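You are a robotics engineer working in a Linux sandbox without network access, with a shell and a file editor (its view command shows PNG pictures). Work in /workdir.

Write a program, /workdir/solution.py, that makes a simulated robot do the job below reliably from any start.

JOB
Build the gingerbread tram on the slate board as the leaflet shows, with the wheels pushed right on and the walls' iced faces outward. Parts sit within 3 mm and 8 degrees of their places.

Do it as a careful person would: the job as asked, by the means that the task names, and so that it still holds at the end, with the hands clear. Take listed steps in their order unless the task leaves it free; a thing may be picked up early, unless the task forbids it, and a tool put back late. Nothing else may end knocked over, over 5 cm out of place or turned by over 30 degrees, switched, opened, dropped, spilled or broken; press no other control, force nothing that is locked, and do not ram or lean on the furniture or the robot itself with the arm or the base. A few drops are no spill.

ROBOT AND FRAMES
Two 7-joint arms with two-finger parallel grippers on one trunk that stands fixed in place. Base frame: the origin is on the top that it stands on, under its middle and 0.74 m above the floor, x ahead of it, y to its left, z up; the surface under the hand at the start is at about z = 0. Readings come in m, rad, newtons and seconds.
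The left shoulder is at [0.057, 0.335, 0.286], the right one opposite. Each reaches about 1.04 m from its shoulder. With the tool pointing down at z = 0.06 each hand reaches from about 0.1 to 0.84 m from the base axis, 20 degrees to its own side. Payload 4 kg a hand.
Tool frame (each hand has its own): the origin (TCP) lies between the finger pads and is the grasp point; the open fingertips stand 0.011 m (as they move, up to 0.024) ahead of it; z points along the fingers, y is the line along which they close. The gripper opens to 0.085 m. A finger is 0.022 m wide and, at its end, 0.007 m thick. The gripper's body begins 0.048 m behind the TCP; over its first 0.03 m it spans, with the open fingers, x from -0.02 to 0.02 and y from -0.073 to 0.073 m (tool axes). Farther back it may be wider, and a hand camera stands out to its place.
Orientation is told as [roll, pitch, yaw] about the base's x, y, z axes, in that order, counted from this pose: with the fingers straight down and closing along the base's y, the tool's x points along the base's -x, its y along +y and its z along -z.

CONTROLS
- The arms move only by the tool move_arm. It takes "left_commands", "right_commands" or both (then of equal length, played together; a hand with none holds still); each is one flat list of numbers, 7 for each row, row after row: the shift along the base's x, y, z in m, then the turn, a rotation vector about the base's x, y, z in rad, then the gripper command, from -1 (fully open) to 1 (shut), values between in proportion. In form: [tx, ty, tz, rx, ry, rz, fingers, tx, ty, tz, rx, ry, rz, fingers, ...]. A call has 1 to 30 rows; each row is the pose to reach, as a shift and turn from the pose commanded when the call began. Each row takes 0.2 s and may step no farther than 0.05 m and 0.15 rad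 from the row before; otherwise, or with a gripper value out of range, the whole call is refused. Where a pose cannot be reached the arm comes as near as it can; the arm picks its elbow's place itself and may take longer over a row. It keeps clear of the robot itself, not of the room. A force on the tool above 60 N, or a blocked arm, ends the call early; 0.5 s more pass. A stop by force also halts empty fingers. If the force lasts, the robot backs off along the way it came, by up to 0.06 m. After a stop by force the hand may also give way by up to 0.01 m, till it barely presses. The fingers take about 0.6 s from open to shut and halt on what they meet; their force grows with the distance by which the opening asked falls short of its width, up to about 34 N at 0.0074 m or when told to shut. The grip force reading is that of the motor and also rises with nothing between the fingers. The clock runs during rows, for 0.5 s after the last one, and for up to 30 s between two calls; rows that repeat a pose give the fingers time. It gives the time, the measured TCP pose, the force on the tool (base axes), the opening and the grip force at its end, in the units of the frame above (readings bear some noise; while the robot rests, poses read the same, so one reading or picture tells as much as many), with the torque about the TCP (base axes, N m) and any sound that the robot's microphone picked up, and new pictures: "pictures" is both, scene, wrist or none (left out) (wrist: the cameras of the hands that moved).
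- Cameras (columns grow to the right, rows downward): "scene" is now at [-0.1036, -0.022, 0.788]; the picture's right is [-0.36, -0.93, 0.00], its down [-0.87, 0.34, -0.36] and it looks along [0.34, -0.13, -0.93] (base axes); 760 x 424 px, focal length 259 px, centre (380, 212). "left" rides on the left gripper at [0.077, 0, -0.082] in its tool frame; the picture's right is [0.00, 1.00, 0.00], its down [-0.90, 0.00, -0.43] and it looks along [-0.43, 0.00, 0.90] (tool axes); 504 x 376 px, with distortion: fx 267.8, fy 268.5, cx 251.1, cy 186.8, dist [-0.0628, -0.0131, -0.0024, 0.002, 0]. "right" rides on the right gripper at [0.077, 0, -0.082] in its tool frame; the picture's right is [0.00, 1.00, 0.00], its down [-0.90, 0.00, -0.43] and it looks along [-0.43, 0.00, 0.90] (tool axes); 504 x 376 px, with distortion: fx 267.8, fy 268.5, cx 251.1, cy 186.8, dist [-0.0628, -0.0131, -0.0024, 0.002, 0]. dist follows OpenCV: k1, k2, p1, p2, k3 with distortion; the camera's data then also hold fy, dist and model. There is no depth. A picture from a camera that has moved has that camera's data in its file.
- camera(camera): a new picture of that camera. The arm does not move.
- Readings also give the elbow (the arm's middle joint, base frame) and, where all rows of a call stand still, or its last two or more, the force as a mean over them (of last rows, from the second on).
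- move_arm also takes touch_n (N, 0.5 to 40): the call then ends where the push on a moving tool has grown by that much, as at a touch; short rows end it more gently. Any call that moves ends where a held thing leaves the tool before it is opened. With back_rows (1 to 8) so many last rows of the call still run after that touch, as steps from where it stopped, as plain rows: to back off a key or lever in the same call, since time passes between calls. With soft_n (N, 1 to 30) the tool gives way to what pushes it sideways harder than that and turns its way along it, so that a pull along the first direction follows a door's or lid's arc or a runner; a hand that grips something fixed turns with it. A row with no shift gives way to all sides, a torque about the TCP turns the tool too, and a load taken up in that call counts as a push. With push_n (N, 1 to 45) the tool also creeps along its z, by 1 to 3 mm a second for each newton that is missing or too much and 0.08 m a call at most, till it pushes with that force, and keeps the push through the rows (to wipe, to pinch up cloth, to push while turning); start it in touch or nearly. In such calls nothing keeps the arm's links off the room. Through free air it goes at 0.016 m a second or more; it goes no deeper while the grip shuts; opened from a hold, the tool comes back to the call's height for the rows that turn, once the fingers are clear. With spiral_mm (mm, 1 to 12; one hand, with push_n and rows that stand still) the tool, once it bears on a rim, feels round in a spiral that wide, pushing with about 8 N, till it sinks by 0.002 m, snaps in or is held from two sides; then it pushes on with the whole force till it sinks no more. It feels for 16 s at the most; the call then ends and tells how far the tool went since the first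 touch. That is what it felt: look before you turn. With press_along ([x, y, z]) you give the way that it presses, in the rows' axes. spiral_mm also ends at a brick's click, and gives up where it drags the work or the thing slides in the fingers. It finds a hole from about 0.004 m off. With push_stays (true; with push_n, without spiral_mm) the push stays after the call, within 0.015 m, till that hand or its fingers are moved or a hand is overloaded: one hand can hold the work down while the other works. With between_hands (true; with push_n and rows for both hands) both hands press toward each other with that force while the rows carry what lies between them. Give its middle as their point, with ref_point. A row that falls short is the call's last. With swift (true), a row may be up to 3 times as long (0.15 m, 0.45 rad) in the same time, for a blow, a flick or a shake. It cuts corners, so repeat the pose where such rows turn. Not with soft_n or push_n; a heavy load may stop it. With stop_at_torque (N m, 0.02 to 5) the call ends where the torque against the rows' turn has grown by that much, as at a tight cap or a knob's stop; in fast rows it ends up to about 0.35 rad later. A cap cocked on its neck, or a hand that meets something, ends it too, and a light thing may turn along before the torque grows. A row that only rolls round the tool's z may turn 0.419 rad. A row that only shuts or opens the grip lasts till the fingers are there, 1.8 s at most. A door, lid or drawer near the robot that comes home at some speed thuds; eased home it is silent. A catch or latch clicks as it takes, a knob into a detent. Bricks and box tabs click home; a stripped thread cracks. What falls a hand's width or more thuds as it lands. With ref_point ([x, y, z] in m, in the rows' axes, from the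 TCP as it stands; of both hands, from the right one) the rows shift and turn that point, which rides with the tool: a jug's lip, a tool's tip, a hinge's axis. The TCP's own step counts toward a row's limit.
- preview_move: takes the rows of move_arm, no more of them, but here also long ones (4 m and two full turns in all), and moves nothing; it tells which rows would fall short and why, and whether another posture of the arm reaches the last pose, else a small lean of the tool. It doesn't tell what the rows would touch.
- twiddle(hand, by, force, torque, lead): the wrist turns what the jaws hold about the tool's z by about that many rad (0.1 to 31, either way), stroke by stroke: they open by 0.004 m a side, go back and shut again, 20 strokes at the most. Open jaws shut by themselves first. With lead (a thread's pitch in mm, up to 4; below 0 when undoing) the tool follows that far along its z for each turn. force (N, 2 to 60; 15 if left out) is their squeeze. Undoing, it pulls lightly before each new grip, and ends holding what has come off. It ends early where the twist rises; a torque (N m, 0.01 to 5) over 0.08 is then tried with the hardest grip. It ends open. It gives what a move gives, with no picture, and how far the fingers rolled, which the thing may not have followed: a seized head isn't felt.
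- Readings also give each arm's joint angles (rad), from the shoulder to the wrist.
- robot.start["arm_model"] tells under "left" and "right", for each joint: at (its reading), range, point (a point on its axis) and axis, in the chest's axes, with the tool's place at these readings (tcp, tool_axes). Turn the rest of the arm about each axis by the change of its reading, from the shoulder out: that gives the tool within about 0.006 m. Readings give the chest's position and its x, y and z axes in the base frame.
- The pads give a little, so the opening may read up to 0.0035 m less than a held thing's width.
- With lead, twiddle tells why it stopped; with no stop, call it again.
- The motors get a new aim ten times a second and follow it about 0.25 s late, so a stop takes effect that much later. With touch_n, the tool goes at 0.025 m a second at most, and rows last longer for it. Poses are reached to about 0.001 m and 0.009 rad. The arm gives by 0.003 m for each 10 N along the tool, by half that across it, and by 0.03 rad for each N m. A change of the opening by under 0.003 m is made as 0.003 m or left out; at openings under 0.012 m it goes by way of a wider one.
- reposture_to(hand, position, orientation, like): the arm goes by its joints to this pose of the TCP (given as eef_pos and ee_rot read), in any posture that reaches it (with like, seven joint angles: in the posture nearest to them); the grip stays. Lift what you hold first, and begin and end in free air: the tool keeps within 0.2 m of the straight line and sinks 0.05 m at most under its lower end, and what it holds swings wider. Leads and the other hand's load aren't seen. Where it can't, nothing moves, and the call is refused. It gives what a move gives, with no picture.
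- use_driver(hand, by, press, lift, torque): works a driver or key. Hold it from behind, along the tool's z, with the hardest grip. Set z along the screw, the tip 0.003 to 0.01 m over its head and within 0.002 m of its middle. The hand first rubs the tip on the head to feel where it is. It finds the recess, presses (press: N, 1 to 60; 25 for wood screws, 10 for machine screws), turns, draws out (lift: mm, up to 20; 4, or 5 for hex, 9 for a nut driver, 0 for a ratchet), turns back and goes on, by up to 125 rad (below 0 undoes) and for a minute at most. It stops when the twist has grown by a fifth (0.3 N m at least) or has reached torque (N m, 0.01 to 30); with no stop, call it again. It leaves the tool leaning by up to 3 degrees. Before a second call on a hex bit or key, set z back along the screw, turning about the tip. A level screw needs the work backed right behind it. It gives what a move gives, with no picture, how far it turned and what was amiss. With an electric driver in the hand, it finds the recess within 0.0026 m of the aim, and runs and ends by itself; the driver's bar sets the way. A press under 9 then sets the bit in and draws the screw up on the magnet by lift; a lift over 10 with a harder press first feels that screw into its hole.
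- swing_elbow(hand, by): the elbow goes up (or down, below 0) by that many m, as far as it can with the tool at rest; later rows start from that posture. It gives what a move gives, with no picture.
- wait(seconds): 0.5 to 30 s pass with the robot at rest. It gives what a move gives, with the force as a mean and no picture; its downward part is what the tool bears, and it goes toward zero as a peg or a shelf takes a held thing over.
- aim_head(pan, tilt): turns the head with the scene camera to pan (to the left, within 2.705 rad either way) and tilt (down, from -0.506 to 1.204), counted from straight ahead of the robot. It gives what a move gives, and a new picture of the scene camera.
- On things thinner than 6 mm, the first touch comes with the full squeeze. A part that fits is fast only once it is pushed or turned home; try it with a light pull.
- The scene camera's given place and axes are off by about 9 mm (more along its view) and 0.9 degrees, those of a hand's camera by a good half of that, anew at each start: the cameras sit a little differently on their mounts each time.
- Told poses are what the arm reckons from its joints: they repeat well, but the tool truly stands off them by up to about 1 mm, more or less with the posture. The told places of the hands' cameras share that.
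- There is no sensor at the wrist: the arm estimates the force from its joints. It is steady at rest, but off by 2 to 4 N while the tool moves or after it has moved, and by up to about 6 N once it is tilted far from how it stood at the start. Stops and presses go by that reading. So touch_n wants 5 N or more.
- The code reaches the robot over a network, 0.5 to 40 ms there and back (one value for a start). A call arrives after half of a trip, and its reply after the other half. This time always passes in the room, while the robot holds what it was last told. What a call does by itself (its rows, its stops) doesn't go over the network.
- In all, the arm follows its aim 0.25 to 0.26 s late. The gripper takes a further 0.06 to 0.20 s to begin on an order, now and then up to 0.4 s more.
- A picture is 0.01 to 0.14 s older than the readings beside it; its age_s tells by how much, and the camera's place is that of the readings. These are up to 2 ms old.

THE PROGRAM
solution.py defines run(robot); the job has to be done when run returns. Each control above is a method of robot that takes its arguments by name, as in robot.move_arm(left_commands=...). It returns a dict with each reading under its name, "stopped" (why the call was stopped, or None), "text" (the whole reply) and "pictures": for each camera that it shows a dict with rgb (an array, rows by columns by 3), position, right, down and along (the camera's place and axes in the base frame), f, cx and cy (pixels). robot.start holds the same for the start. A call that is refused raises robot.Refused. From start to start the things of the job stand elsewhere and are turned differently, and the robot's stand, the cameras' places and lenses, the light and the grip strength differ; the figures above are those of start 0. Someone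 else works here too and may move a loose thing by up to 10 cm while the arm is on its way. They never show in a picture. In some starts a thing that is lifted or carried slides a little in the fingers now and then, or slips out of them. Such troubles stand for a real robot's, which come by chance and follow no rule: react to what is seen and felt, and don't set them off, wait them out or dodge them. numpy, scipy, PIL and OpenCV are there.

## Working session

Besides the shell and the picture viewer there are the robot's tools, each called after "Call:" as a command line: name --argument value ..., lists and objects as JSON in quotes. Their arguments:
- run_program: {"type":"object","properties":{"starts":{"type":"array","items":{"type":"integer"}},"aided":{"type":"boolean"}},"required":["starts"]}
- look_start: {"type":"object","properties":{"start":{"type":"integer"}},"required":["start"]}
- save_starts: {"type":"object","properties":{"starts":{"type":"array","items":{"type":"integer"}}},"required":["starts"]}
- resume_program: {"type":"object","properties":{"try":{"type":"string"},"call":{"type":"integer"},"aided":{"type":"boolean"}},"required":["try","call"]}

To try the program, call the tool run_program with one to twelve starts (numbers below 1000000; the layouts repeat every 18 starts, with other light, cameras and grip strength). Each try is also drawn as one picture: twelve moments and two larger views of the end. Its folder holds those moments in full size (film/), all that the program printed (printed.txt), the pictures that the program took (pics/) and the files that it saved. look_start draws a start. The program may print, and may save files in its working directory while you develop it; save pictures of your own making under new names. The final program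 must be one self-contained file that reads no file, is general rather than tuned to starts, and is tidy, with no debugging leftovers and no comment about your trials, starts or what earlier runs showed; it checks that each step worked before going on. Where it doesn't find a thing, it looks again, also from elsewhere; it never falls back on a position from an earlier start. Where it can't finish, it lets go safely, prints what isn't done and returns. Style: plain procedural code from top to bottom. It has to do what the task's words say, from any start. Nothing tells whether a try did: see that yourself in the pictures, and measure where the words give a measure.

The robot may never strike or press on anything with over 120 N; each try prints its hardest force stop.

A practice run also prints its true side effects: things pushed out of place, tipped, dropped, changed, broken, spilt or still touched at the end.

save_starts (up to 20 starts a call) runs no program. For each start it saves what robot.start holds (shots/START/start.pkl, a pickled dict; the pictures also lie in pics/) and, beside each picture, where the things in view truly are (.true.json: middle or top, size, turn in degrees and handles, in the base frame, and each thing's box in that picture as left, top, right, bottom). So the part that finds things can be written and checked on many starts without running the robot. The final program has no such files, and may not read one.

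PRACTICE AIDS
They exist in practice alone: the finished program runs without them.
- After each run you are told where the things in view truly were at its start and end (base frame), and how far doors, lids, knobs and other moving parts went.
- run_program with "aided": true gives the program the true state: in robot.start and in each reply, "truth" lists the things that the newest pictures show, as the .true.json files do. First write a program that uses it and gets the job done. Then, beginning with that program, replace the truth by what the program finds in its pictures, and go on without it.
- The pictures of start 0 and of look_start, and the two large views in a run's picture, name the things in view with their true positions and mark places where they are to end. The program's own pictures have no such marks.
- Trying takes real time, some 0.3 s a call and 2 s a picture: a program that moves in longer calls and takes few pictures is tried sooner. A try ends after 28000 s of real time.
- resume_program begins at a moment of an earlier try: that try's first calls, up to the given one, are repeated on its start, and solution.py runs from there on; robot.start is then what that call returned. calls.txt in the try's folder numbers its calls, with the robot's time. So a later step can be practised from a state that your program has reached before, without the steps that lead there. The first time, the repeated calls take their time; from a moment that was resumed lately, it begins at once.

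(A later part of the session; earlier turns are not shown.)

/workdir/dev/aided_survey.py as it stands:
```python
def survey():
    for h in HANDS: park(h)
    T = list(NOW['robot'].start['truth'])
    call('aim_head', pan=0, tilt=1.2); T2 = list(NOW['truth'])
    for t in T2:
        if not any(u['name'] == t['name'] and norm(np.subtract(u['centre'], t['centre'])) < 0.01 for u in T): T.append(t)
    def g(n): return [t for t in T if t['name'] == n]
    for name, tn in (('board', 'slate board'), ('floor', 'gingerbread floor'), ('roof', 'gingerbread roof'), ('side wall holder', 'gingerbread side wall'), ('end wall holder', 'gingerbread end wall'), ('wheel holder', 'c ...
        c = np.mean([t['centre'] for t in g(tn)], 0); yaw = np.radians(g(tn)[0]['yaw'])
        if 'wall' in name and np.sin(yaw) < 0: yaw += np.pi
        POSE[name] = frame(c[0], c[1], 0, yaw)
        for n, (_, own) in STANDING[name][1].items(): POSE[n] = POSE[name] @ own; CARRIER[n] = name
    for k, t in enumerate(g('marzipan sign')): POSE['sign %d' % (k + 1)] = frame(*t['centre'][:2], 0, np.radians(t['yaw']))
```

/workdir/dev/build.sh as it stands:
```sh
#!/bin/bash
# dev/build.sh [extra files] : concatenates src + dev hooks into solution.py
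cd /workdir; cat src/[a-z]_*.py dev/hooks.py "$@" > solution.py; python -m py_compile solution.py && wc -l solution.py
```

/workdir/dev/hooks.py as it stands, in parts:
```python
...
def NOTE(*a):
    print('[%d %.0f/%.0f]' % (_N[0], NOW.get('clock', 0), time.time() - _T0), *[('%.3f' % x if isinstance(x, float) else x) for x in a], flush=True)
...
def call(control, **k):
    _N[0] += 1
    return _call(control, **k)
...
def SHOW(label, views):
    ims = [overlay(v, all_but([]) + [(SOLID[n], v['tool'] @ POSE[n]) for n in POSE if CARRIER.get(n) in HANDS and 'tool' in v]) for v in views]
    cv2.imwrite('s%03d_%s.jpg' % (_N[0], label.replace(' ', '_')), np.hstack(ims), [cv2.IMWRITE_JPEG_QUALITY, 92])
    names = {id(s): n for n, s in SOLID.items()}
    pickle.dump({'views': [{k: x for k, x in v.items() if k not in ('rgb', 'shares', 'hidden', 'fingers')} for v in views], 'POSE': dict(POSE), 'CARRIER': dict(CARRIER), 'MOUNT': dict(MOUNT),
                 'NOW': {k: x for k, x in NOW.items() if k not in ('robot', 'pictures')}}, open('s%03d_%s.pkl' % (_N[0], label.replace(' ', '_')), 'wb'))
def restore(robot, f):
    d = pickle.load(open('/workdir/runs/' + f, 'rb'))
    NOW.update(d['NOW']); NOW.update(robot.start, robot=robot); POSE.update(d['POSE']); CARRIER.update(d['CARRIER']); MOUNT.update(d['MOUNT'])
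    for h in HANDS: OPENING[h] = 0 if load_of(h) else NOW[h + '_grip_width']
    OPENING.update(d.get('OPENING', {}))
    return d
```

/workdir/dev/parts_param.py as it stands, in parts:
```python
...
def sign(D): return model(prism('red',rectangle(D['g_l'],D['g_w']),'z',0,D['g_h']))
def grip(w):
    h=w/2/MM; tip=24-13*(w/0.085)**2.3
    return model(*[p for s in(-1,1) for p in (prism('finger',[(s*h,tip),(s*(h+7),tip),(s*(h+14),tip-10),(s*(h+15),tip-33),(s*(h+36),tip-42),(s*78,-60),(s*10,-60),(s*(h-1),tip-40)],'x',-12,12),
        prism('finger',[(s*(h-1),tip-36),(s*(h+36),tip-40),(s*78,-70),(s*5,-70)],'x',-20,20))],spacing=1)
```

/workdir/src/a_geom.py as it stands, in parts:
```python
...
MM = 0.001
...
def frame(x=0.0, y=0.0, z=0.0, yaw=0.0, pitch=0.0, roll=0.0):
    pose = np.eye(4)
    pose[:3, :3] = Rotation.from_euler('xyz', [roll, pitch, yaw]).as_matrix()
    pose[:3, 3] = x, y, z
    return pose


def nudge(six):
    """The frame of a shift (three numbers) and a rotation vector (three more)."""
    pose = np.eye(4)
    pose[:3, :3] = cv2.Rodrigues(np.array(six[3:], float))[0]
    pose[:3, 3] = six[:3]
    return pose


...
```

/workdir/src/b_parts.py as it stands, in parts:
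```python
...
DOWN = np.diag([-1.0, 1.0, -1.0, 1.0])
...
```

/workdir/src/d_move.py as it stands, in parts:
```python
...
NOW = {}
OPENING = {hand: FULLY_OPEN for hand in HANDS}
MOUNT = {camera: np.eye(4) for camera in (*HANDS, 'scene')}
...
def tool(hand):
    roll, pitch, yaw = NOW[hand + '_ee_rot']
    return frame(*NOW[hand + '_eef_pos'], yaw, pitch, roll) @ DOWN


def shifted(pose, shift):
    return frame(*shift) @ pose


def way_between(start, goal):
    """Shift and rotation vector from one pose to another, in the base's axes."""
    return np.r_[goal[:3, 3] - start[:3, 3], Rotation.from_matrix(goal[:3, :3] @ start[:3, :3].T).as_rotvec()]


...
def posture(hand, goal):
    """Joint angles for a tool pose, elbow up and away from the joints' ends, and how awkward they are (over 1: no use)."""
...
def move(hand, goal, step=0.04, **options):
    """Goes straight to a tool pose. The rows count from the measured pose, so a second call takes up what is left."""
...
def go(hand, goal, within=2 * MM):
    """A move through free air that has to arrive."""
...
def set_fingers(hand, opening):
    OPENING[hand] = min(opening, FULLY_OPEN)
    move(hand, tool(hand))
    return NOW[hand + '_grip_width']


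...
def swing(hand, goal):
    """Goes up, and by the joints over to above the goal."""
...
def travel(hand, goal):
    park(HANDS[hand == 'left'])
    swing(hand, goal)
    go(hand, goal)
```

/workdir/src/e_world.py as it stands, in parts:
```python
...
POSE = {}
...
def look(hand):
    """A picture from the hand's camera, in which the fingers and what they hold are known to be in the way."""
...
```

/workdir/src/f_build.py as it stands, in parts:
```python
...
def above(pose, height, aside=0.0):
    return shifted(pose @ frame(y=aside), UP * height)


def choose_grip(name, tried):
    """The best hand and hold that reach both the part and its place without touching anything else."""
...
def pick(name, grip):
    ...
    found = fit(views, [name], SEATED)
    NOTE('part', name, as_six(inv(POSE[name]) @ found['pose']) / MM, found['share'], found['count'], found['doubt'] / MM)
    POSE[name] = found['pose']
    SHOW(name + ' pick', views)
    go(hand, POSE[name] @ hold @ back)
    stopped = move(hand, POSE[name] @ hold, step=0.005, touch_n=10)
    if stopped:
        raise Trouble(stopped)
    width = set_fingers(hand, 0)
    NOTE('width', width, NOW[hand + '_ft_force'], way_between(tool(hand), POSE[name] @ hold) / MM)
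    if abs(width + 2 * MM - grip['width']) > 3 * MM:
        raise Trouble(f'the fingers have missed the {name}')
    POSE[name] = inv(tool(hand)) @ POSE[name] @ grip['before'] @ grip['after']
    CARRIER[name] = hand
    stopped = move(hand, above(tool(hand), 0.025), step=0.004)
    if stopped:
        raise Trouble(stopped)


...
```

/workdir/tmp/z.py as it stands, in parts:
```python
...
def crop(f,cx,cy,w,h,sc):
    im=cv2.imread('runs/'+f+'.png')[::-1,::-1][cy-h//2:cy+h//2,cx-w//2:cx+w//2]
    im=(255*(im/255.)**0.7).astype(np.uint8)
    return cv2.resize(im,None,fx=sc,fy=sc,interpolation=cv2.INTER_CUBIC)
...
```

Call:
resume_program --try "008_start0" --call 41 --aided true

```text
start 0: the program ran to its end; ended at 137 s after 16 calls; force stops 0; side effects: tram wheel broken; tram wheel is still touched; picture: runs/010_start0/film.png
truly, at the start (base frame, m): slate board middle [0.375, -0.054, 0.03], turned -84.0 degrees; chocolate wheel middle [0.173, 0.218, 0.02], turned -123.0 degrees; chocolate wheel middle [0.215, 0.191, 0.02], turned -123.0 degrees; chocolate wheel middle [0.135, 0.16, 0.02], turned -123.0 degrees; chocolate wheel middle [0.177, 0.132, 0.02], turned -123.0 degrees; gingerbread floor middle [0.234, -0.25, 0.012], turned -170.0 degrees; gingerbread end wall middle [0.393, 0.294, 0.053], turned -87.0 degrees; gingerbread end wall middle [0.399, 0.174, 0.053], turned -87.0 degrees; gingerbread side wall middle [0.481, -0.315, 0.036], turned -107.0 degrees; gingerbread side wall middle [0.53, -0.33, 0.036], turned -107.0 degrees; gingerbread roof middle [0.384, -0.282, 0.01], turned -88.0 degrees; marzipan sign middle [0.468, 0.118, 0.009], turned 36.0 degrees; marzipan sign middle [0.231, -0.061, 0.009], turned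 -65.0 degrees; chocolate pantograph middle [0.316, 0.2, 0.033], turned -107.0 degrees; biscuit holder middle [0.396, 0.234, 0.011], turned -87.0 degrees; biscuit holder middle [0.316, 0.2, 0.01], turned -107.0 degrees
truly, at the end (base frame, m): slate board middle [0.375, -0.054, 0.03], turned -84.0 degrees; chocolate wheel middle [0.173, 0.218, 0.02], turned -123.0 degrees; chocolate wheel middle [0.215, 0.191, 0.02], turned -123.0 degrees; chocolate wheel middle [0.135, 0.16, 0.02], turned -123.0 degrees; chocolate wheel middle [0.177, 0.133, 0.02], turned -124.0 degrees; gingerbread floor middle [0.234, -0.25, 0.012], turned -170.0 degrees; gingerbread end wall middle [0.393, 0.294, 0.053], turned -87.0 degrees; gingerbread end wall middle [0.399, 0.174, 0.053], turned -87.0 degrees; gingerbread side wall middle [0.481, -0.315, 0.036], turned -107.0 degrees; gingerbread roof middle [0.384, -0.282, 0.01], turned -88.0 degrees; marzipan sign middle [0.468, 0.118, 0.009], turned 36.0 degrees; marzipan sign middle [0.231, -0.061, 0.009], turned -65.0 degrees; chocolate pantograph middle [0.316, 0.2, 0.033], turned -107.0 degrees; biscuit holder middle [0.175, 0.175, 0.006], turned -123.0 degrees; biscuit holder middle [0.316, 0.2, 0.01], turned -107.0 degrees; biscuit holder middle [0.396, 0.234, 0.011], turned -87.0 degrees
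[2 120/1] 26.000 26.900 2.200 [] [{'name': 'chocolate wheel', 'centre': [0.177, 0.133, 0.02], 'size': [0.028, 0.028, 0.011], 'yaw': -123.0, 'tilt': 90, 'foot_top_z': [0.002, 0.037]}]
[4 122/2] 25.000 26.900 6.300 [] [{'name': 'chocolate wheel', 'centre': [0.177, 0.133, 0.02], 'size': [0.028, 0.028, 0.011], 'yaw': -123.0, 'tilt': 90, 'foot_top_z': [0.002, 0.037]}]
[6 125/3] 24.000 26.900 9.100 [] [{'name': 'chocolate wheel', 'centre': [0.177, 0.133, 0.02], 'size': [0.028, 0.028, 0.011], 'yaw': -123.0, 'tilt': 90, 'foot_top_z': [0.002, 0.037]}]
[8 127/4] 23.000 26.200 12.500 [] [{'name': 'chocolate wheel', 'centre': [0.177, 0.133, 0.02], 'size': [0.028, 0.028, 0.011], 'yaw': -123.0, 'tilt': 90, 'foot_top_z': [0.003, 0.037]}]
[10 129/5] 22.000 26.200 15.900 [] [{'name': 'chocolate wheel', 'centre': [0.177, 0.133, 0.02], 'size': [0.028, 0.028, 0.011], 'yaw': -123.0, 'tilt': 90, 'foot_top_z': [0.002, 0.037]}]
[12 132/7] 20.000 25.200 20.800 [] [{'name': 'chocolate wheel', 'centre': [0.177, 0.133, 0.02], 'size': [0.028, 0.028, 0.011], 'yaw': -123.0, 'tilt': 90, 'foot_top_z': [0.003, 0.036]}]
[14 135/8] 18.000 24.500 25.000 [] [{'name': 'chocolate wheel', 'centre': [0.177, 0.133, 0.02], 'size': [0.028, 0.028, 0.011], 'yaw': -124.0, 'tilt': 90, 'foot_top_z': [0.003, 0.037]}]
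[16 137/9] 15.000 23.400 26.900 [] [{'name': 'chocolate wheel', 'centre': [0.177, 0.133, 0.02], 'size': [0.028, 0.028, 0.011], 'yaw': -124.0, 'tilt': 90, 'foot_top_z': [0.002, 0.037]}]
```

```bash
cd /workdir; tail -1 runs/005_start15/calls.txt; tail -1 runs/006_start15/calls.txt; cat > tmp/x.py <<'E'
def run(robot):
    print(robot.start['clock'])
E
dev/build.sh tmp/x.py
```

```text
85 175.8 s move_arm
119 231.8 s move_arm
911 solution.py
```

Call:
resume_program --try "005_start15" --call 85

```text
start 15: the program ran to its end; ended at 176 s after 0 calls; force stops 0; side effects: none; picture: runs/011_start15/film.png
truly, at the start (base frame, m): slate board middle [0.362, -0.038, 0.03], turned -85.0 degrees; chocolate wheel middle [0.25, 0.225, 0.02], turned -120.0 degrees; chocolate wheel middle [0.293, 0.2, 0.02], turned -120.0 degrees; chocolate wheel middle [0.215, 0.164, 0.02], turned -120.0 degrees; chocolate wheel middle [0.259, 0.14, 0.02], turned -120.0 degrees; gingerbread floor middle [0.184, -0.136, 0.012], turned -112.0 degrees; gingerbread end wall middle [0.401, 0.283, 0.053], turned -64.0 degrees; gingerbread end wall middle [0.455, 0.176, 0.053], turned -64.0 degrees; gingerbread side wall middle [0.444, -0.32, 0.036], turned -105.0 degrees; gingerbread side wall middle [0.495, -0.333, 0.036], turned -105.0 degrees; gingerbread roof middle [0.325, -0.331, 0.01], turned -100.0 degrees; marzipan sign middle [0.174, 0.004, 0.009], turned 34.0 degrees; marzipan sign middle [0.471, -0.089, 0.009], turned 51.0 degrees; chocolate pantograph middle [0.307, 0.343, 0.033], turned -58.0 degrees; biscuit holder middle [0.428, 0.229, 0.011], turned -64.0 degrees; leaflet middle [0.681, 0.042, 0.133], turned -85.0 degrees
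truly, at the end (base frame, m): slate board middle [0.362, -0.038, 0.03], turned -85.0 degrees; chocolate wheel middle [0.25, 0.225, 0.02], turned -120.0 degrees; chocolate wheel middle [0.293, 0.198, 0.019], turned -120.0 degrees; chocolate wheel middle [0.215, 0.164, 0.02], turned -120.0 degrees; chocolate wheel middle [0.259, 0.14, 0.02], turned -120.0 degrees; gingerbread floor middle [0.184, -0.136, 0.012], turned -112.0 degrees; gingerbread end wall middle [0.402, 0.283, 0.053], turned -64.0 degrees; gingerbread end wall middle [0.455, 0.175, 0.053], turned -64.0 degrees; gingerbread side wall middle [0.445, -0.32, 0.036], turned -105.0 degrees; gingerbread side wall middle [0.495, -0.333, 0.036], turned -105.0 degrees; gingerbread roof middle [0.325, -0.331, 0.01], turned -100.0 degrees; marzipan sign middle [0.175, 0.004, 0.009], turned 34.0 degrees; marzipan sign middle [0.471, -0.089, 0.009], turned 51.0 degrees; chocolate pantograph middle [0.307, 0.343, 0.033], turned -58.0 degrees; biscuit holder middle [0.307, 0.343, 0.01], turned -58.0 degrees; biscuit holder middle [0.255, 0.182, 0.006], turned -120.0 degrees
175.8
```

```bash
cd /workdir; cat > tmp/x.py <<'E'
def run(robot):
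    restore(robot,'008_start0/s039_wheel_1_pick.pkl')
    def sq(w):
        set_fingers('right',w)
        NOTE(w*1000,NOW['right_grip_width']*1000,NOW['right_finger_force'])
    sq(0.020); SHOW('a',[look('right')]); sq(0.036)
    go('right',tool('right')@frame(x=-0.007)); sq(0); SHOW('b',[look('right')])
E
dev/build.sh tmp/x.py
```

```text
916 solution.py
```

Call:
resume_program --try "008_start0" --call 41

```text
start 0: the program ran to its end; ended at 123 s after 6 calls; force stops 0; side effects: tram wheel broken; tram wheel is still touched; picture: runs/012_start0/film.png
truly, at the start (base frame, m): slate board middle [0.375, -0.054, 0.03], turned -84.0 degrees; chocolate wheel middle [0.173, 0.218, 0.02], turned -123.0 degrees; chocolate wheel middle [0.215, 0.191, 0.02], turned -123.0 degrees; chocolate wheel middle [0.135, 0.16, 0.02], turned -123.0 degrees; chocolate wheel middle [0.177, 0.132, 0.02], turned -123.0 degrees; gingerbread floor middle [0.234, -0.25, 0.012], turned -170.0 degrees; gingerbread end wall middle [0.393, 0.294, 0.053], turned -87.0 degrees; gingerbread end wall middle [0.399, 0.174, 0.053], turned -87.0 degrees; gingerbread side wall middle [0.481, -0.315, 0.036], turned -107.0 degrees; gingerbread side wall middle [0.53, -0.33, 0.036], turned -107.0 degrees; gingerbread roof middle [0.384, -0.282, 0.01], turned -88.0 degrees; marzipan sign middle [0.468, 0.118, 0.009], turned 36.0 degrees; marzipan sign middle [0.231, -0.061, 0.009], turned -65.0 degrees; chocolate pantograph middle [0.316, 0.2, 0.033], turned -107.0 degrees; biscuit holder middle [0.396, 0.234, 0.011], turned -87.0 degrees; biscuit holder middle [0.316, 0.2, 0.01], turned -107.0 degrees
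truly, at the end (base frame, m): slate board middle [0.375, -0.054, 0.03], turned -84.0 degrees; chocolate wheel middle [0.173, 0.218, 0.02], turned -123.0 degrees; chocolate wheel middle [0.215, 0.191, 0.02], turned -123.0 degrees; chocolate wheel middle [0.135, 0.16, 0.02], turned -123.0 degrees; chocolate wheel middle [0.177, 0.133, 0.02], turned -123.0 degrees; gingerbread floor middle [0.234, -0.25, 0.012], turned -170.0 degrees; gingerbread end wall middle [0.393, 0.294, 0.053], turned -87.0 degrees; gingerbread end wall middle [0.399, 0.174, 0.053], turned -87.0 degrees; gingerbread roof middle [0.384, -0.282, 0.01], turned -88.0 degrees; marzipan sign middle [0.468, 0.118, 0.009], turned 36.0 degrees; marzipan sign middle [0.231, -0.061, 0.009], turned -65.0 degrees; chocolate pantograph middle [0.316, 0.2, 0.033], turned -107.0 degrees; biscuit holder middle [0.175, 0.175, 0.006], turned -123.0 degrees; biscuit holder middle [0.316, 0.2, 0.01], turned -107.0 degrees; biscuit holder middle [0.396, 0.234, 0.011], turned -87.0 degrees; toothpick cup middle [0.26, 0.845, 0.031], turned -90.0 degrees
[1 120/1] 20.000 25.200 19.800
[3 121/2] 36.000 36.400 0.100
[5 123/3] 0 21.700 33.700
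```

```bash
cd /workdir; python - <<'E'
s=open('/workdir/src/f_build.py').read()
s=s.replace("width = set_fingers(hand, 0)","width = set_fingers(hand, grip['width'] - 5 * MM)")
s=s.replace("NOTE('width', width, ","NOTE('width', width / MM, NOW[hand + '_finger_force'], ")
s=s.replace("if abs(width + 2 * MM - grip['width']) > 3 * MM:","if abs(width + 1.5 * MM - grip['width']) > 2.5 * MM or NOW[hand + '_finger_force'] < 4:")
open('/workdir/src/f_build.py','w').write(s)
s=open('/workdir/dev/hooks.py').read()
s=s.replace("'MOUNT': dict(MOUNT),","'MOUNT': dict(MOUNT), 'OPENING': dict(OPENING),")
open('/workdir/dev/hooks.py','w').write(s)
E
dev/build.sh dev/aided_survey.py
```

```text
922 solution.py
```

Call:
run_program --starts '[0]' --aided true

```text
start 0: the program crashed; ended at 201 s after 95 calls; force stops 0; side effects: none; picture: runs/013_start0/film.png
truly, at the start (base frame, m): slate board middle [0.375, -0.054, 0.03], turned -84.0 degrees; chocolate wheel middle [0.173, 0.218, 0.02], turned -123.0 degrees; chocolate wheel middle [0.215, 0.191, 0.02], turned -123.0 degrees; chocolate wheel middle [0.135, 0.16, 0.02], turned -123.0 degrees; chocolate wheel middle [0.177, 0.132, 0.02], turned -123.0 degrees; gingerbread floor middle [0.234, -0.25, 0.012], turned -170.0 degrees; gingerbread end wall middle [0.393, 0.294, 0.053], turned -87.0 degrees; gingerbread end wall middle [0.399, 0.174, 0.053], turned -87.0 degrees; gingerbread side wall middle [0.481, -0.315, 0.036], turned -107.0 degrees; gingerbread side wall middle [0.53, -0.33, 0.036], turned -107.0 degrees; gingerbread roof middle [0.384, -0.282, 0.01], turned -88.0 degrees; marzipan sign middle [0.468, 0.118, 0.009], turned 36.0 degrees; marzipan sign middle [0.231, -0.061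, 0.009], turned -65.0 degrees; chocolate pantograph middle [0.316, 0.2, 0.033], turned -107.0 degrees; biscuit holder middle [0.396, 0.234, 0.011], turned -87.0 degrees; biscuit holder middle [0.316, 0.2, 0.01], turned -107.0 degrees
truly, at the end (base frame, m): slate board middle [0.37, -0.054, 0.03], turned -83.0 degrees; chocolate wheel middle [0.173, 0.218, 0.02], turned -123.0 degrees; chocolate wheel middle [0.386, -0.02, 0.031], turned -84.0 degrees; chocolate wheel middle [0.135, 0.16, 0.02], turned -123.0 degrees; chocolate wheel middle [0.393, -0.084, 0.031], turned -84.0 degrees; gingerbread floor middle [0.234, -0.25, 0.012], turned -170.0 degrees; gingerbread end wall middle [0.393, 0.294, 0.053], turned -87.0 degrees; gingerbread end wall middle [0.399, 0.174, 0.053], turned -87.0 degrees; gingerbread side wall middle [0.481, -0.315, 0.036], turned -107.0 degrees; gingerbread side wall middle [0.53, -0.33, 0.036], turned -107.0 degrees; gingerbread roof middle [0.384, -0.282, 0.01], turned -88.0 degrees; marzipan sign middle [0.468, 0.118, 0.009], turned 36.0 degrees; marzipan sign middle [0.231, -0.061, 0.009], turned -65.0 degrees; chocolate pantograph middle [0.316, 0.2, 0.033], turned -107.0 degrees; biscuit holder middle [0.175, 0.175, 0.006], turned -123.0 degrees; biscuit holder middle [0.316, 0.2, 0.01], turned -107.0 degrees
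supports [ 0.01 -0.   -0.   -0.12  0.02 -0.01] 0.825 1643
[56 139/57] ready [-0.01 -0.12 -0.88  1.76  6.92  3.31] [0.2, -1.3, 0.6]
[57 141/58] pushed [11.22  0.48 -0.51  7.46  1.09 -1.49] short 11.212 [1.2, -0.1, -0.4] None
[58 145/60] pushed [-0.88 -0.22  0.19  4.43 -8.27  0.6 ] short -0.895 [5.2, -0.8, -1.9] None
[61 148/61] check wheel 1 [-0.07  1.18 -0.17 -1.7  -3.82 -8.09] 0.600 33 [ 0.19  0.7   1.53 20.03 48.79 15.32]
[61 148/62] grip wheel 2 ('right', 0, 0, False, False) 0.888 0.001
[65 156/65] spot wheel 2 [ 0.07 -0.3  -0.41  5.89 -0.97  1.98] 0.881 275
[67 158/66] part wheel 2 [ 0.02  0.2  -0.1  16.55  1.59 -4.41] 0.909 130 [ 0.06  0.16  0.24  8.27 18.28  7.81]
[70 162/68] width 26.900 13.100 [-0.2, 0.9, 0.5] [-0.64  0.4  -0.51 -2.15 -1.39  0.63]
[75 172/74] held wheel 2 [-1.18  1.1   1.24  0.4   0.13  1.03] 0.885 100 [ 0.07  0.27  0.33  6.62 18.8   8.9 ]
[77 174/75] held wheel 2 [-1.31  0.97  1.04 -0.06  0.7   0.49] 0.764 94 [ 0.07  0.3   0.37  6.79 18.93  8.81]
[77 174/75] tram [ 0.16 -0.07  0.21  1.42  0.06  0.2 ] 0.848 1244
[77 174/76] supports [-0.02  0.    0.02  0.6  -0.33  0.02] 0.896 1223
[80 176/77] held wheel 2 [-1.16  0.6   0.44  8.09  0.3   0.08] 0.743 84 [ 0.07  0.4   0.52  8.26 19.14  9.01]
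[80 176/78] tram [ 0.08  0.   -0.02 -1.09 -0.04 -0.08] 0.808 1587
[80 176/78] supports [-0.02 -0.   -0.    0.22 -0.22  0.05] 0.839 1567
[84 181/80] ready [-0.48 -0.04  0.24 -6.69 -6.41  2.33] [0.5, -0.1, 0.4]
[85 183/81] pushed [10.8   1.09 -0.24 -3.4  -3.61 -1.17] short 10.858 [0.8, -1.0, -1.5] None
[86 187/83] pushed [-2.5  -0.01 -0.04  3.06 -8.    0.77] short -2.486 [4.2, 1.9, -5.3] None
[89 190/87] check wheel 2 [  0.21   0.91  -0.65 -12.69   2.91  17.17] 0.673 37 [ 0.2   0.69  1.5  19.54 48.14 15.28]
[89 190/87] grip wheel 3 ('right', 0, 0, True, False) 0.578 0.001
Traceback (most recent call last):
  File "solution.py", line 868, in run
    pick(name, grip)
    ~~~~^^^^^^^^^^^^
  File "solution.py", line 775, in pick
    travel(hand, above(POSE[name] @ hold, 0.09, aside))
    ~~~~~~^^^^^^^^^^^^^^^^^^^^^^^^^^^^^^^^^^^^^^^^^^^^^
  File "solution.py", line 577, in travel
    go(hand, goal)
    ~~^^^^^^^^^^^^
  File "solution.py", line 541, in go
    raise Trouble('a pose is out of reach')
<run_path>.Trouble: a pose is out of reach
```

```bash
cd /workdir; head -16 runs/013_start0/printed.txt; sed -n '50,58p;88,95p' runs/013_start0/calls.txt; ls runs/013_start0/*.jpg; cat > dev/crop.py <<'E'
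import sys,cv2,numpy as np
# crop.py out scale file:k:x0,y0,x1,y1 ...   (k-th view of a SHOW strip; box in 1x pixels of the turned picture)
ims=[]
for a in sys.argv[3:]:
    f,k,b=a.split(':'); im=cv2.imread(f); k=int(k); x0,y0,x1,y1=[2*int(t) for t in b.split(',')] if b else (0,0,1008,752)
    im=im[y0:y1,1008*k+x0:1008*k+x1]; s=float(sys.argv[2]); ims.append(cv2.resize(im,None,fx=s,fy=s,interpolation=cv2.INTER_AREA))
H=max(i.shape[0] for i in ims); cv2.imwrite(sys.argv[1],np.hstack([cv2.copyMakeBorder(i,0,H-i.shape[0],0,4,0) for i in ims]))
E
python dev/crop.py tmp/a.png 1 runs/013_start0/s080_wheel_2_place.jpg:0:150,30,450,260 runs/013_start0/s080_wheel_2_place.jpg:2:130,20,380,260 runs/013_start0/s089_wheel_2_check.jpg:0:130,20,380,260
```

```text
[17 61/20] calibrate left [-1.77 -1.19 -5.24 -1.78  0.8  -5.42 -1.9   2.62 -0.    0.7  -0.44  5.56] 0.151 3328
[33 106/35] calibrate right [ 1.    1.23 10.38 -5.23 -3.49  2.03 -2.3  -6.58  0.    0.15  0.97 -3.29] 0.165 3607
[33 106/36] grip wheel 1 ('right', 0, 0, False, False) 1.168 0.001
[37 114/39] spot wheel 1 [-0.56 -0.44  1.49 -3.7   1.53 -5.2 ] 0.929 329
[39 115/41] part wheel 1 [ 0.04  0.19  0.01 13.65  0.69 -4.48] 0.899 125 [ 0.06  0.16  0.24  8.62 18.13  7.77]
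[42 120/42] width 26.900 13.000 [0.4, -0.4, 0.6] [-0.37  0.32  0.27  2.71 -1.72  4.01]
[47 131/50] held wheel 1 [-1.26  0.84  0.23  9.07  1.17 -3.41] 0.811 99 [ 0.07  0.27  0.32  6.7  18.75  8.94]
[49 132/51] held wheel 1 [-1.14  0.91  0.32 10.8   1.13 -3.31] 0.844 103 [ 0.07  0.27  0.32  6.68 18.76  8.83]
[49 132/51] tram [ 0.25 -0.43  0.13 -2.26 -3.45  2.17] 0.836 1240
[49 132/52] supports [-0.01 -0.03 -0.01 -0.78 -0.48  0.12] 0.829 1229
[52 135/53] held wheel 1 [-1.05  0.59  0.11 17.45  0.24 -4.87] 0.761 86 [ 0.08  0.39  0.5   8.16 19.11  9.03]
[52 135/54] tram [ 0.03 -0.04 -0.02 -0.72  1.38 -0.05] 0.825 1645
[52 135/54] supports [ 0.01 -0.   -0.   -0.12  0.02 -0.01] 0.825 1643
[56 139/57] ready [-0.01 -0.12 -0.88  1.76  6.92  3.31] [0.2, -1.3, 0.6]
[57 141/58] pushed [11.22  0.48 -0.51  7.46  1.09 -1.49] short 11.212 [1.2, -0.1, -0.4] None
[58 145/60] pushed [-0.88 -0.22  0.19  4.43 -8.27  0.6 ] short -0.895 [5.2, -0.8, -1.9] None
50 133.9 s move_arm
51 134.8 s move_arm
52 134.8 s camera
53 136.4 s move_arm
54 137.4 s move_arm
55 138.3 s move_arm
56 139.2 s move_arm
57 141.3 s move_arm
58 145.2 s move_arm
88 189.6 s move_arm
89 189.6 s camera
90 191.8 s move_arm
91 197.9 s reposture_to
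92 198.8 s move_arm
93 199.6 s move_arm
94 200.3 s move_arm
95 201.0 s move_arm
runs/013_start0/s039_wheel_1_pick.jpg
runs/013_start0/s052_wheel_1_place.jpg
runs/013_start0/s061_wheel_1_check.jpg
runs/013_start0/s067_wheel_2_pick.jpg
runs/013_start0/s080_wheel_2_place.jpg
runs/013_start0/s089_wheel_2_check.jpg
```

View /workdir/tmp/a.png

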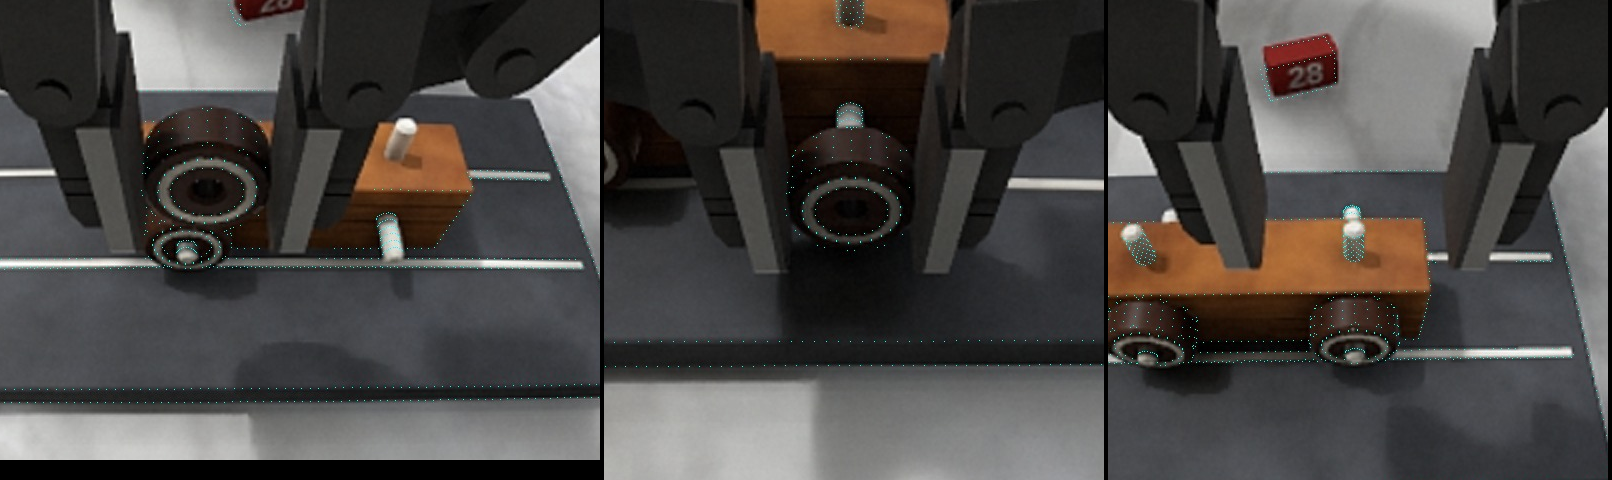

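```bash
cd /workdir; cat > tmp/x.py <<'E'
def run(robot):
    restore(robot,'013_start0/s089_wheel_2_check.pkl')
    h='right'
    print(tool(h)[:3,3], NOW[h+'_ee_rot'], NOW[h+'_joint angles'], NOW[h+'_elbow'])
    g=choose_grip('wheel 3',[]); hold=g['before']@g['hold']; name='wheel 3'
    aside = 0.06 * np.sign((POSE[name] @ hold)[:3, 1] @ POSE[name][:3, 1] + 0.5)
    goal=above(POSE[name] @ hold, 0.09, aside); print(goal[:3,3], posture(h,goal))
    w=way_between(tool(h),goal); print(robot.preview_move(right_commands=[*map(float,w),0])['text'])
    move(h,goal); print(NOW['text'][:200], way_between(tool(h),goal)/MM)
    travel(h,frame(0.36,-0.05,0.2,1.0)@DOWN)
    for ax in (0,1,2,5):
        p0=tool(h); tot=0; out=[]
        for d in [1]*6+[-1]*12+[1]*6:
            s=0.0003 if ax<3 else 0.003
            row=[0.0]*7; row[ax]=d*s; tot+=d*s
            call('move_arm',right_commands=row); w=way_between(p0,tool(h))/MM
            out.append('%.1f:%.1f'%(tot/MM,w[ax]))
        print(ax,' '.join(out),w)
    p0=tool(h); tot=np.zeros(6)
    for d in [-1]*8+[1]*3:
        row=[0,0,d*0.002,0,0,0,0,0,0,d*0.004,0,0,0,0]; tot[2]+=d*0.004
        call('move_arm',right_commands=row); print((way_between(p0,tool(h))-tot)/MM, NOW[h+'_joint angles'])
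E
dev/build.sh tmp/x.py
```

```text
931 solution.py
```

Call:
resume_program --try "013_start0" --call 91

```text
start 0: the program ran to its end; ended at 292 s after 112 calls; force stops 0; side effects: none; picture: runs/014_start0/film.png
truly, at the start (base frame, m): slate board middle [0.375, -0.054, 0.03], turned -84.0 degrees; chocolate wheel middle [0.173, 0.218, 0.02], turned -123.0 degrees; chocolate wheel middle [0.215, 0.191, 0.02], turned -123.0 degrees; chocolate wheel middle [0.135, 0.16, 0.02], turned -123.0 degrees; chocolate wheel middle [0.177, 0.132, 0.02], turned -123.0 degrees; gingerbread floor middle [0.234, -0.25, 0.012], turned -170.0 degrees; gingerbread end wall middle [0.393, 0.294, 0.053], turned -87.0 degrees; gingerbread end wall middle [0.399, 0.174, 0.053], turned -87.0 degrees; gingerbread side wall middle [0.481, -0.315, 0.036], turned -107.0 degrees; gingerbread side wall middle [0.53, -0.33, 0.036], turned -107.0 degrees; gingerbread roof middle [0.384, -0.282, 0.01], turned -88.0 degrees; marzipan sign middle [0.468, 0.118, 0.009], turned 36.0 degrees; marzipan sign middle [0.231, -0.061, 0.009], turned -65.0 degrees; chocolate pantograph middle [0.316, 0.2, 0.033], turned -107.0 degrees; biscuit holder middle [0.396, 0.234, 0.011], turned -87.0 degrees; biscuit holder middle [0.316, 0.2, 0.01], turned -107.0 degrees
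truly, at the end (base frame, m): slate board middle [0.37, -0.054, 0.03], turned -83.0 degrees; chocolate wheel middle [0.173, 0.218, 0.02], turned -123.0 degrees; chocolate wheel middle [0.386, -0.02, 0.031], turned -84.0 degrees; chocolate wheel middle [0.135, 0.16, 0.02], turned -123.0 degrees; chocolate wheel middle [0.393, -0.084, 0.031], turned -84.0 degrees; gingerbread floor middle [0.234, -0.25, 0.012], turned -170.0 degrees; gingerbread end wall middle [0.393, 0.294, 0.053], turned -87.0 degrees; gingerbread end wall middle [0.399, 0.174, 0.053], turned -87.0 degrees; gingerbread side wall middle [0.481, -0.315, 0.036], turned -107.0 degrees; gingerbread side wall middle [0.53, -0.33, 0.036], turned -107.0 degrees; gingerbread roof middle [0.384, -0.282, 0.01], turned -88.0 degrees; marzipan sign middle [0.468, 0.118, 0.009], turned 36.0 degrees; marzipan sign middle [0.231, -0.061, 0.009], turned -65.0 degrees; chocolate pantograph middle [0.316, 0.2, 0.033], turned -107.0 degrees; biscuit holder middle [0.316, 0.2, 0.01], turned -107.0 degrees; leaflet middle [0.666, 0.046, 0.133], turned -97.0 degrees
2 ,  1.23]), np.float64(0.002515647760770949))
right hand would fall short: row 1 (row 1: the arm would meet the other arm; short by 0.1 m and 0.0 rad; no clear posture reaches the last pose from here; it does with the tool turned by [-0.052, 0.262, 0.0] rad about the base axes)
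clock: 199.4
left_eef_pos: [0.25, 0.6001, 0.3602]
left_ee_rot: [0.003, -0.001, -1.199]
left_ft_force: [0.4, 1.5, 1.3]
left_moment: [-0.16, 0.07, -0.02]
left_grip_width: 0.0851
left_finger_force: 0.0
l [  -0.01    0.67 -100.52    1.53    1.65   -0.58]
0 0.3:0.0 0.6:0.0 0.9:1.1 1.2:1.0 1.5:1.0 1.8:1.0 1.5:1.0 1.2:1.0 0.9:1.0 0.6:1.0 0.3:0.2 0.0:0.2 -0.3:0.2 -0.6:-1.3 -0.9:-1.2 -1.2:-1.2 -1.5:-2.2 -1.8:-2.1 -1.5:-2.1 -1.2:-2.1 -0.9:-0.9 -0.6:-1.1 -0.3:-1.0 0.0:-0.1 [-0.1 -0.1 -0.2  0.   0.   0. ]
1 0.3:1.0 0.6:1.1 0.9:1.1 1.2:1.1 1.5:2.1 1.8:2.0 1.5:2.0 1.2:2.0 0.9:1.0 0.6:1.1 0.3:1.1 0.0:0.0 -0.3:0.1 -0.6:0.1 -0.9:0.1 -1.2:-1.1 -1.5:-1.0 -1.8:-1.0 -1.5:-1.0 -1.2:-1.0 -0.9:-1.0 -0.6:0.2 -0.3:0.1 0.0:0.1 [ 0.1   0.1  -0.2  -1.08 -1.68 -0.  ]
2 0.3:0.0 0.6:1.0 0.9:0.9 1.2:0.9 1.5:1.8 1.8:1.8 1.5:1.7 1.2:1.8 0.9:0.7 0.6:0.8 0.3:0.8 0.0:-0.5 -0.3:-0.4 -0.6:-0.4 -0.9:-0.4 -1.2:-1.2 -1.5:-1.1 -1.8:-1.1 -1.5:-1.1 -1.2:-1.1 -0.9:-1.1 -0.6:-0.1 -0.3:-0.2 0.0:-0.2 [ 0.   0.1 -0.2  0.   0.   0. ]
5 3.0:0.0 6.0:8.0 9.0:8.0 12.0:8.0 15.0:17.0 18.0:17.0 15.0:17.0 12.0:17.0 9.0:9.0 6.0:9.0 3.0:9.0 0.0:1.0 -3.0:1.0 -6.0:-9.0 -9.0:-9.0 -12.0:-9.0 -15.0:-19.0 -18.0:-17.0 -15.0:-17.0 -12.0:-8.0 -9.0:-8.0 -6.0:-8.0 -3.0:0.0 -0.0:0.0 [ 0.1  0.  -0.2  0.   0.   0. ]
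[-1.   -0.1   0.5   1.08  1.68  0.  ] [0.993, 0.365, 0.328, 1.808, -0.136, 0.991, -2.752]
[-0.5   0.    0.6   1.08  1.68  0.  ] [0.991, 0.37, 0.326, 1.813, -0.14, 0.979, -2.749]
[-0.2  0.   0.8  0.   0.   0. ] [0.99, 0.377, 0.326, 1.82, -0.143, 0.969, -2.745]
[-0.2   0.    0.7   1.08  1.68  0.  ] [0.988, 0.382, 0.325, 1.826, -0.145, 0.956, -2.744]
[-0.2   0.1   0.2   1.08  1.68  0.  ] [0.986, 0.389, 0.323, 1.833, -0.148, 0.942, -2.74]
[-0.2   0.2   0.3   1.08  1.68  0.  ] [0.986, 0.394, 0.323, 1.84, -0.152, 0.932, -2.738]
[-0.5   0.2   0.3   1.08  1.68  0.  ] [0.984, 0.401, 0.321, 1.845, -0.154, 0.92, -2.735]
[-0.1  0.5  0.6  0.   0.   0. ] [0.984, 0.407, 0.319, 1.85, -0.157, 0.908, -2.733]
[-0.5  0.3  0.6  0.   0.   0. ] [0.986, 0.4, 0.321, 1.847, -0.154, 0.92, -2.737]
[-0.4   0.2   0.4   1.68 -1.08 -0.  ] [0.986, 0.394, 0.323, 1.84, -0.152, 0.93, -2.738]
[-0.2   0.6   0.6   1.68 -1.08 -0.  ] [0.988, 0.387, 0.325, 1.833, -0.148, 0.944, -2.74]
```

```bash
cd /workdir; cat > tmp/x.py <<'E'
def run(robot):
    restore(robot,'013_start0/s089_wheel_2_check.pkl')
    h='right'; rng=np.random.default_rng(0)
    p0=frame(0.36,-0.05,0.27,1.0)@DOWN
    swing(h,p0); cmd=p0
    print('rep',way_between(cmd,tool(h))/MM)
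    def to(goal,n,hold=1):
        nonlocal cmd
        w=way_between(cmd,goal); rows=[float(v) for k in range(1,n+1+hold) for v in (*w*min(k/n,1),0)]
        call('move_arm',right_commands=rows); cmd=goal
        return way_between(cmd,tool(h))/MM
    print('down',to(shifted(p0,(0,0,-0.15)),5)); p0=cmd
    for i in range(8):
        print('big',to(p0@nudge(np.r_[rng.normal(size=3)*0.005,rng.normal(size=3)*0.02]),1))
    for i in range(8):
        print('smallrot',to(p0@nudge(np.r_[rng.normal(size=3)*0.005,rng.normal(size=3)*0.003]),1))
    for i in range(6):
        g=p0@nudge(np.r_[rng.normal(size=2)*0.0005,0,rng.normal(size=3)*0.003])
        to(shifted(g,(0,0,0.01))@nudge([0,0,0,0,0,0.03]),1); print('twisted',to(g,1), 'slow',to(shifted(g,(0,0,-0.006)),6), 'slower',to(shifted(g,(0,0,-0.009)),6))
E
dev/build.sh tmp/x.py
```

```text
928 solution.py
```

Call:
resume_program --try "013_start0" --call 91

```text
start 0: the program ran to its end; ended at 260 s after 42 calls; force stops 0; side effects: none; picture: runs/015_start0/film.png
truly, at the start (base frame, m): slate board middle [0.375, -0.054, 0.03], turned -84.0 degrees; chocolate wheel middle [0.173, 0.218, 0.02], turned -123.0 degrees; chocolate wheel middle [0.215, 0.191, 0.02], turned -123.0 degrees; chocolate wheel middle [0.135, 0.16, 0.02], turned -123.0 degrees; chocolate wheel middle [0.177, 0.132, 0.02], turned -123.0 degrees; gingerbread floor middle [0.234, -0.25, 0.012], turned -170.0 degrees; gingerbread end wall middle [0.393, 0.294, 0.053], turned -87.0 degrees; gingerbread end wall middle [0.399, 0.174, 0.053], turned -87.0 degrees; gingerbread side wall middle [0.481, -0.315, 0.036], turned -107.0 degrees; gingerbread side wall middle [0.53, -0.33, 0.036], turned -107.0 degrees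; gingerbread roof middle [0.384, -0.282, 0.01], turned -88.0 degrees; marzipan sign middle [0.468, 0.118, 0.009], turned 36.0 degrees; marzipan sign middle [0.231, -0.061, 0.009], turned -65.0 degrees; chocolate pantograph middle [0.316, 0.2, 0.033], turned -107.0 degrees; biscuit holder middle [0.396, 0.234, 0.011], turned -87.0 degrees; biscuit holder middle [0.316, 0.2, 0.01], turned -107.0 degrees
truly, at the end (base frame, m): slate board middle [0.37, -0.054, 0.03], turned -83.0 degrees; chocolate wheel middle [0.173, 0.218, 0.02], turned -123.0 degrees; chocolate wheel middle [0.386, -0.02, 0.031], turned -84.0 degrees; chocolate wheel middle [0.135, 0.16, 0.02], turned -123.0 degrees; chocolate wheel middle [0.393, -0.084, 0.031], turned -84.0 degrees; gingerbread floor middle [0.234, -0.25, 0.012], turned -170.0 degrees; gingerbread end wall middle [0.393, 0.294, 0.053], turned -87.0 degrees; gingerbread end wall middle [0.399, 0.174, 0.053], turned -87.0 degrees; gingerbread side wall middle [0.481, -0.315, 0.036], turned -107.0 degrees; gingerbread side wall middle [0.53, -0.33, 0.036], turned -107.0 degrees; gingerbread roof middle [0.384, -0.282, 0.01], turned -88.0 degrees; marzipan sign middle [0.468, 0.118, 0.009], turned 36.0 degrees; marzipan sign middle [0.231, -0.061, 0.009], turned -65.0 degrees; chocolate pantograph middle [0.316, 0.2, 0.033], turned -107.0 degrees; biscuit holder middle [0.316, 0.2, 0.01], turned -107.0 degrees; biscuit holder middle [0.396, 0.234, 0.011], turned -87.0 degrees
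rep [ 0.1  -0.5   0.    1.08  1.68  2.  ]
down [-0.4  -0.5  -0.4   1.08  1.68  2.  ]
big [-0.22 -0.41  0.    1.1  -0.65  0.22]
big [ 0.01  0.23  0.48  1.13 -1.1   2.98]
big [ 0.3   0.01 -0.23 -2.19 -1.7  -4.27]
big [-0.3  -0.38  0.06  2.88 -0.35 -0.13]
big [ 0.04  0.35 -0.22 -2.56 -0.07 -0.52]
big [-0.01  0.22  0.5  -1.26 -0.57  2.14]
big [-0.41  0.2   0.62 -2.19 -0.33 -0.13]
big [-0.58  0.15  0.32  0.07 -2.13  3.17]
smallrot [-0.3   0.53 -0.41 -6.42 -2.56  0.98]
smallrot [-0.32  0.21 -0.35 -0.41  0.37 -3.99]
smallrot [-0.5  -0.28 -0.6   0.63 -4.55 -2.78]
smallrot [-0.17 -0.4   0.27 -1.87  0.48  0.05]
smallrot [ 0.01 -0.11  0.01 -2.24  3.87  0.81]
smallrot [-0.24  0.4   0.04 -0.43  5.15 -5.27]
smallrot [ 0.   -0.48  0.11  0.79  1.73  3.07]
smallrot [ 0.35 -0.26  0.04  1.61  1.1   1.09]
twisted [ 0.3  -0.07 -0.2   3.12  1.52 -0.47] slow [ 0.4   0.43  0.1   3.12  1.52 -0.47] slower [-0.    0.13 -0.3   3.12  1.52 -0.47]
twisted [ 0.3   0.26 -0.3   4.3  -1.83 -1.85] slow [ 0.6   0.16  0.5   4.3  -1.83 -3.85] slower [ 0.2   0.06 -0.1   4.3  -1.83 -3.85]
twisted [ 0.17 -0.07 -0.   -0.11  5.11  0.24] slow [ 0.27  0.13 -0.1  -0.1   5.11 -1.76] slower [ 0.07 -0.07 -0.6  -0.1   5.11 -1.76]
twisted [-0.   -0.23  0.2  -4.89  1.48 -2.27] slow [ 0.2  -0.33  0.2  -4.89  1.48 -2.27] slower [ 0.3  -0.23 -0.1  -4.89  1.48 -2.27]
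twisted [ 0.19  0.1  -0.3  -0.14  0.73 -2.63] slow [ 0.09  0.2  -0.5   1.54 -0.36 -2.63] slower [ 0.29  0.3   0.4   1.54 -0.36 -2.63]
twisted [ 0.26 -0.07 -0.4   3.72 -2.7   1.69] slow [ 0.06 -0.17  0.1   2.03 -1.63  1.69] slower [ 0.26  0.13  0.3   3.72 -2.7   1.69]
```

```bash
cd /workdir; head -5 runs/014_start0/printed.txt; cat runs/015_start0/printed.txt | head -8
```

```text
[0.2  0.27 0.27] [-0.004, 0.005, -0.578] [1.325, 0.812, -0.035, 0.749, 0.019, 1.581, 1.215] [0.139, -0.0351, 0.5759]
[0 198/60] grip wheel 3 ('right', 0, 0, True, False) 0.578 0.001
[0.2  0.27 0.13] (array([ 1.33,  0.89, -0.  ,  1.05, -0.  ,  1.2 ,  1.23]), np.float64(0.002515647760770949))
right hand would fall short: row 1 (row 1: the arm would meet the other arm; short by 0.1 m and 0.0 rad; no clear posture reaches the last pose from here; it does with the tool turned by [-0.052, 0.262, 0.0] rad about the base axes)
clock: 199.4
rep [ 0.1  -0.5   0.    1.08  1.68  2.  ]
down [-0.4  -0.5  -0.4   1.08  1.68  2.  ]
big [-0.22 -0.41  0.    1.1  -0.65  0.22]
big [ 0.01  0.23  0.48  1.13 -1.1   2.98]
big [ 0.3   0.01 -0.23 -2.19 -1.7  -4.27]
big [-0.3  -0.38  0.06  2.88 -0.35 -0.13]
big [ 0.04  0.35 -0.22 -2.56 -0.07 -0.52]
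big [-0.01  0.22  0.5  -1.26 -0.57  2.14]
```

```bash
cd /workdir; cat > tmp/x.py <<'E'
def run(robot):
    restore(robot,'013_start0/s089_wheel_2_check.pkl')
    h='right'; rng=np.random.default_rng(0)
    def to(goal,n,hold=1):
        nonlocal cmd
        w=way_between(cmd,goal); rows=[float(v) for k in range(1,n+1+hold) for v in (*w*min(k/n,1),0)]
        call('move_arm',right_commands=rows); cmd=goal
        return way_between(cmd,tool(h))/MM
    out=[]
    for j,p0 in enumerate((frame(0.3604,-0.0503,0.2704,1.003)@DOWN,frame(0.3407,-0.1001,0.2702,-0.5,0.003,0.2)@DOWN)):
        swing(h,p0); cmd=p0; out.append((j,p0,cmd,tool(h),NOW[h+'_joint angles']))
        for i in range(30):
            to(p0@nudge(np.r_[rng.normal(size=3)*0.005,rng.normal(size=3)*0.02]),1); out.append((j,p0,cmd,tool(h),NOW[h+'_joint angles']))
    pickle.dump(out,open('q.pkl','wb'))
E
dev/build.sh tmp/x.py
```

```text
923 solution.py
```

Call:
resume_program --try "013_start0" --call 91

```text
start 0: the program ran to its end; ended at 279 s after 62 calls; force stops 0; side effects: none; picture: runs/016_start0/film.png
truly, at the start (base frame, m): slate board middle [0.375, -0.054, 0.03], turned -84.0 degrees; chocolate wheel middle [0.173, 0.218, 0.02], turned -123.0 degrees; chocolate wheel middle [0.215, 0.191, 0.02], turned -123.0 degrees; chocolate wheel middle [0.135, 0.16, 0.02], turned -123.0 degrees; chocolate wheel middle [0.177, 0.132, 0.02], turned -123.0 degrees; gingerbread floor middle [0.234, -0.25, 0.012], turned -170.0 degrees; gingerbread end wall middle [0.393, 0.294, 0.053], turned -87.0 degrees; gingerbread end wall middle [0.399, 0.174, 0.053], turned -87.0 degrees; gingerbread side wall middle [0.481, -0.315, 0.036], turned -107.0 degrees; gingerbread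 side wall middle [0.53, -0.33, 0.036], turned -107.0 degrees; gingerbread roof middle [0.384, -0.282, 0.01], turned -88.0 degrees; marzipan sign middle [0.468, 0.118, 0.009], turned 36.0 degrees; marzipan sign middle [0.231, -0.061, 0.009], turned -65.0 degrees; chocolate pantograph middle [0.316, 0.2, 0.033], turned -107.0 degrees; biscuit holder middle [0.396, 0.234, 0.011], turned -87.0 degrees; biscuit holder middle [0.316, 0.2, 0.01], turned -107.0 degrees
truly, at the end (base frame, m): slate board middle [0.37, -0.054, 0.03], turned -83.0 degrees; chocolate wheel middle [0.173, 0.218, 0.02], turned -123.0 degrees; chocolate wheel middle [0.386, -0.02, 0.031], turned -84.0 degrees; chocolate wheel middle [0.135, 0.16, 0.02], turned -123.0 degrees; chocolate wheel middle [0.393, -0.084, 0.031], turned -84.0 degrees; gingerbread floor middle [0.234, -0.25, 0.012], turned -170.0 degrees; gingerbread end wall middle [0.393, 0.294, 0.053], turned -87.0 degrees; gingerbread end wall middle [0.399, 0.174, 0.053], turned -87.0 degrees; gingerbread side wall middle [0.481, -0.315, 0.036], turned -107.0 degrees; gingerbread side wall middle [0.53, -0.33, 0.036], turned -107.0 degrees; gingerbread roof middle [0.384, -0.282, 0.01], turned -88.0 degrees; marzipan sign middle [0.468, 0.118, 0.009], turned 36.0 degrees; marzipan sign middle [0.231, -0.061, 0.009], turned -65.0 degrees; chocolate pantograph middle [0.316, 0.2, 0.033], turned -107.0 degrees; biscuit holder middle [0.505, -0.323, 0.01], turned -107.0 degrees; biscuit holder middle [0.316, 0.2, 0.01], turned -107.0 degrees
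```

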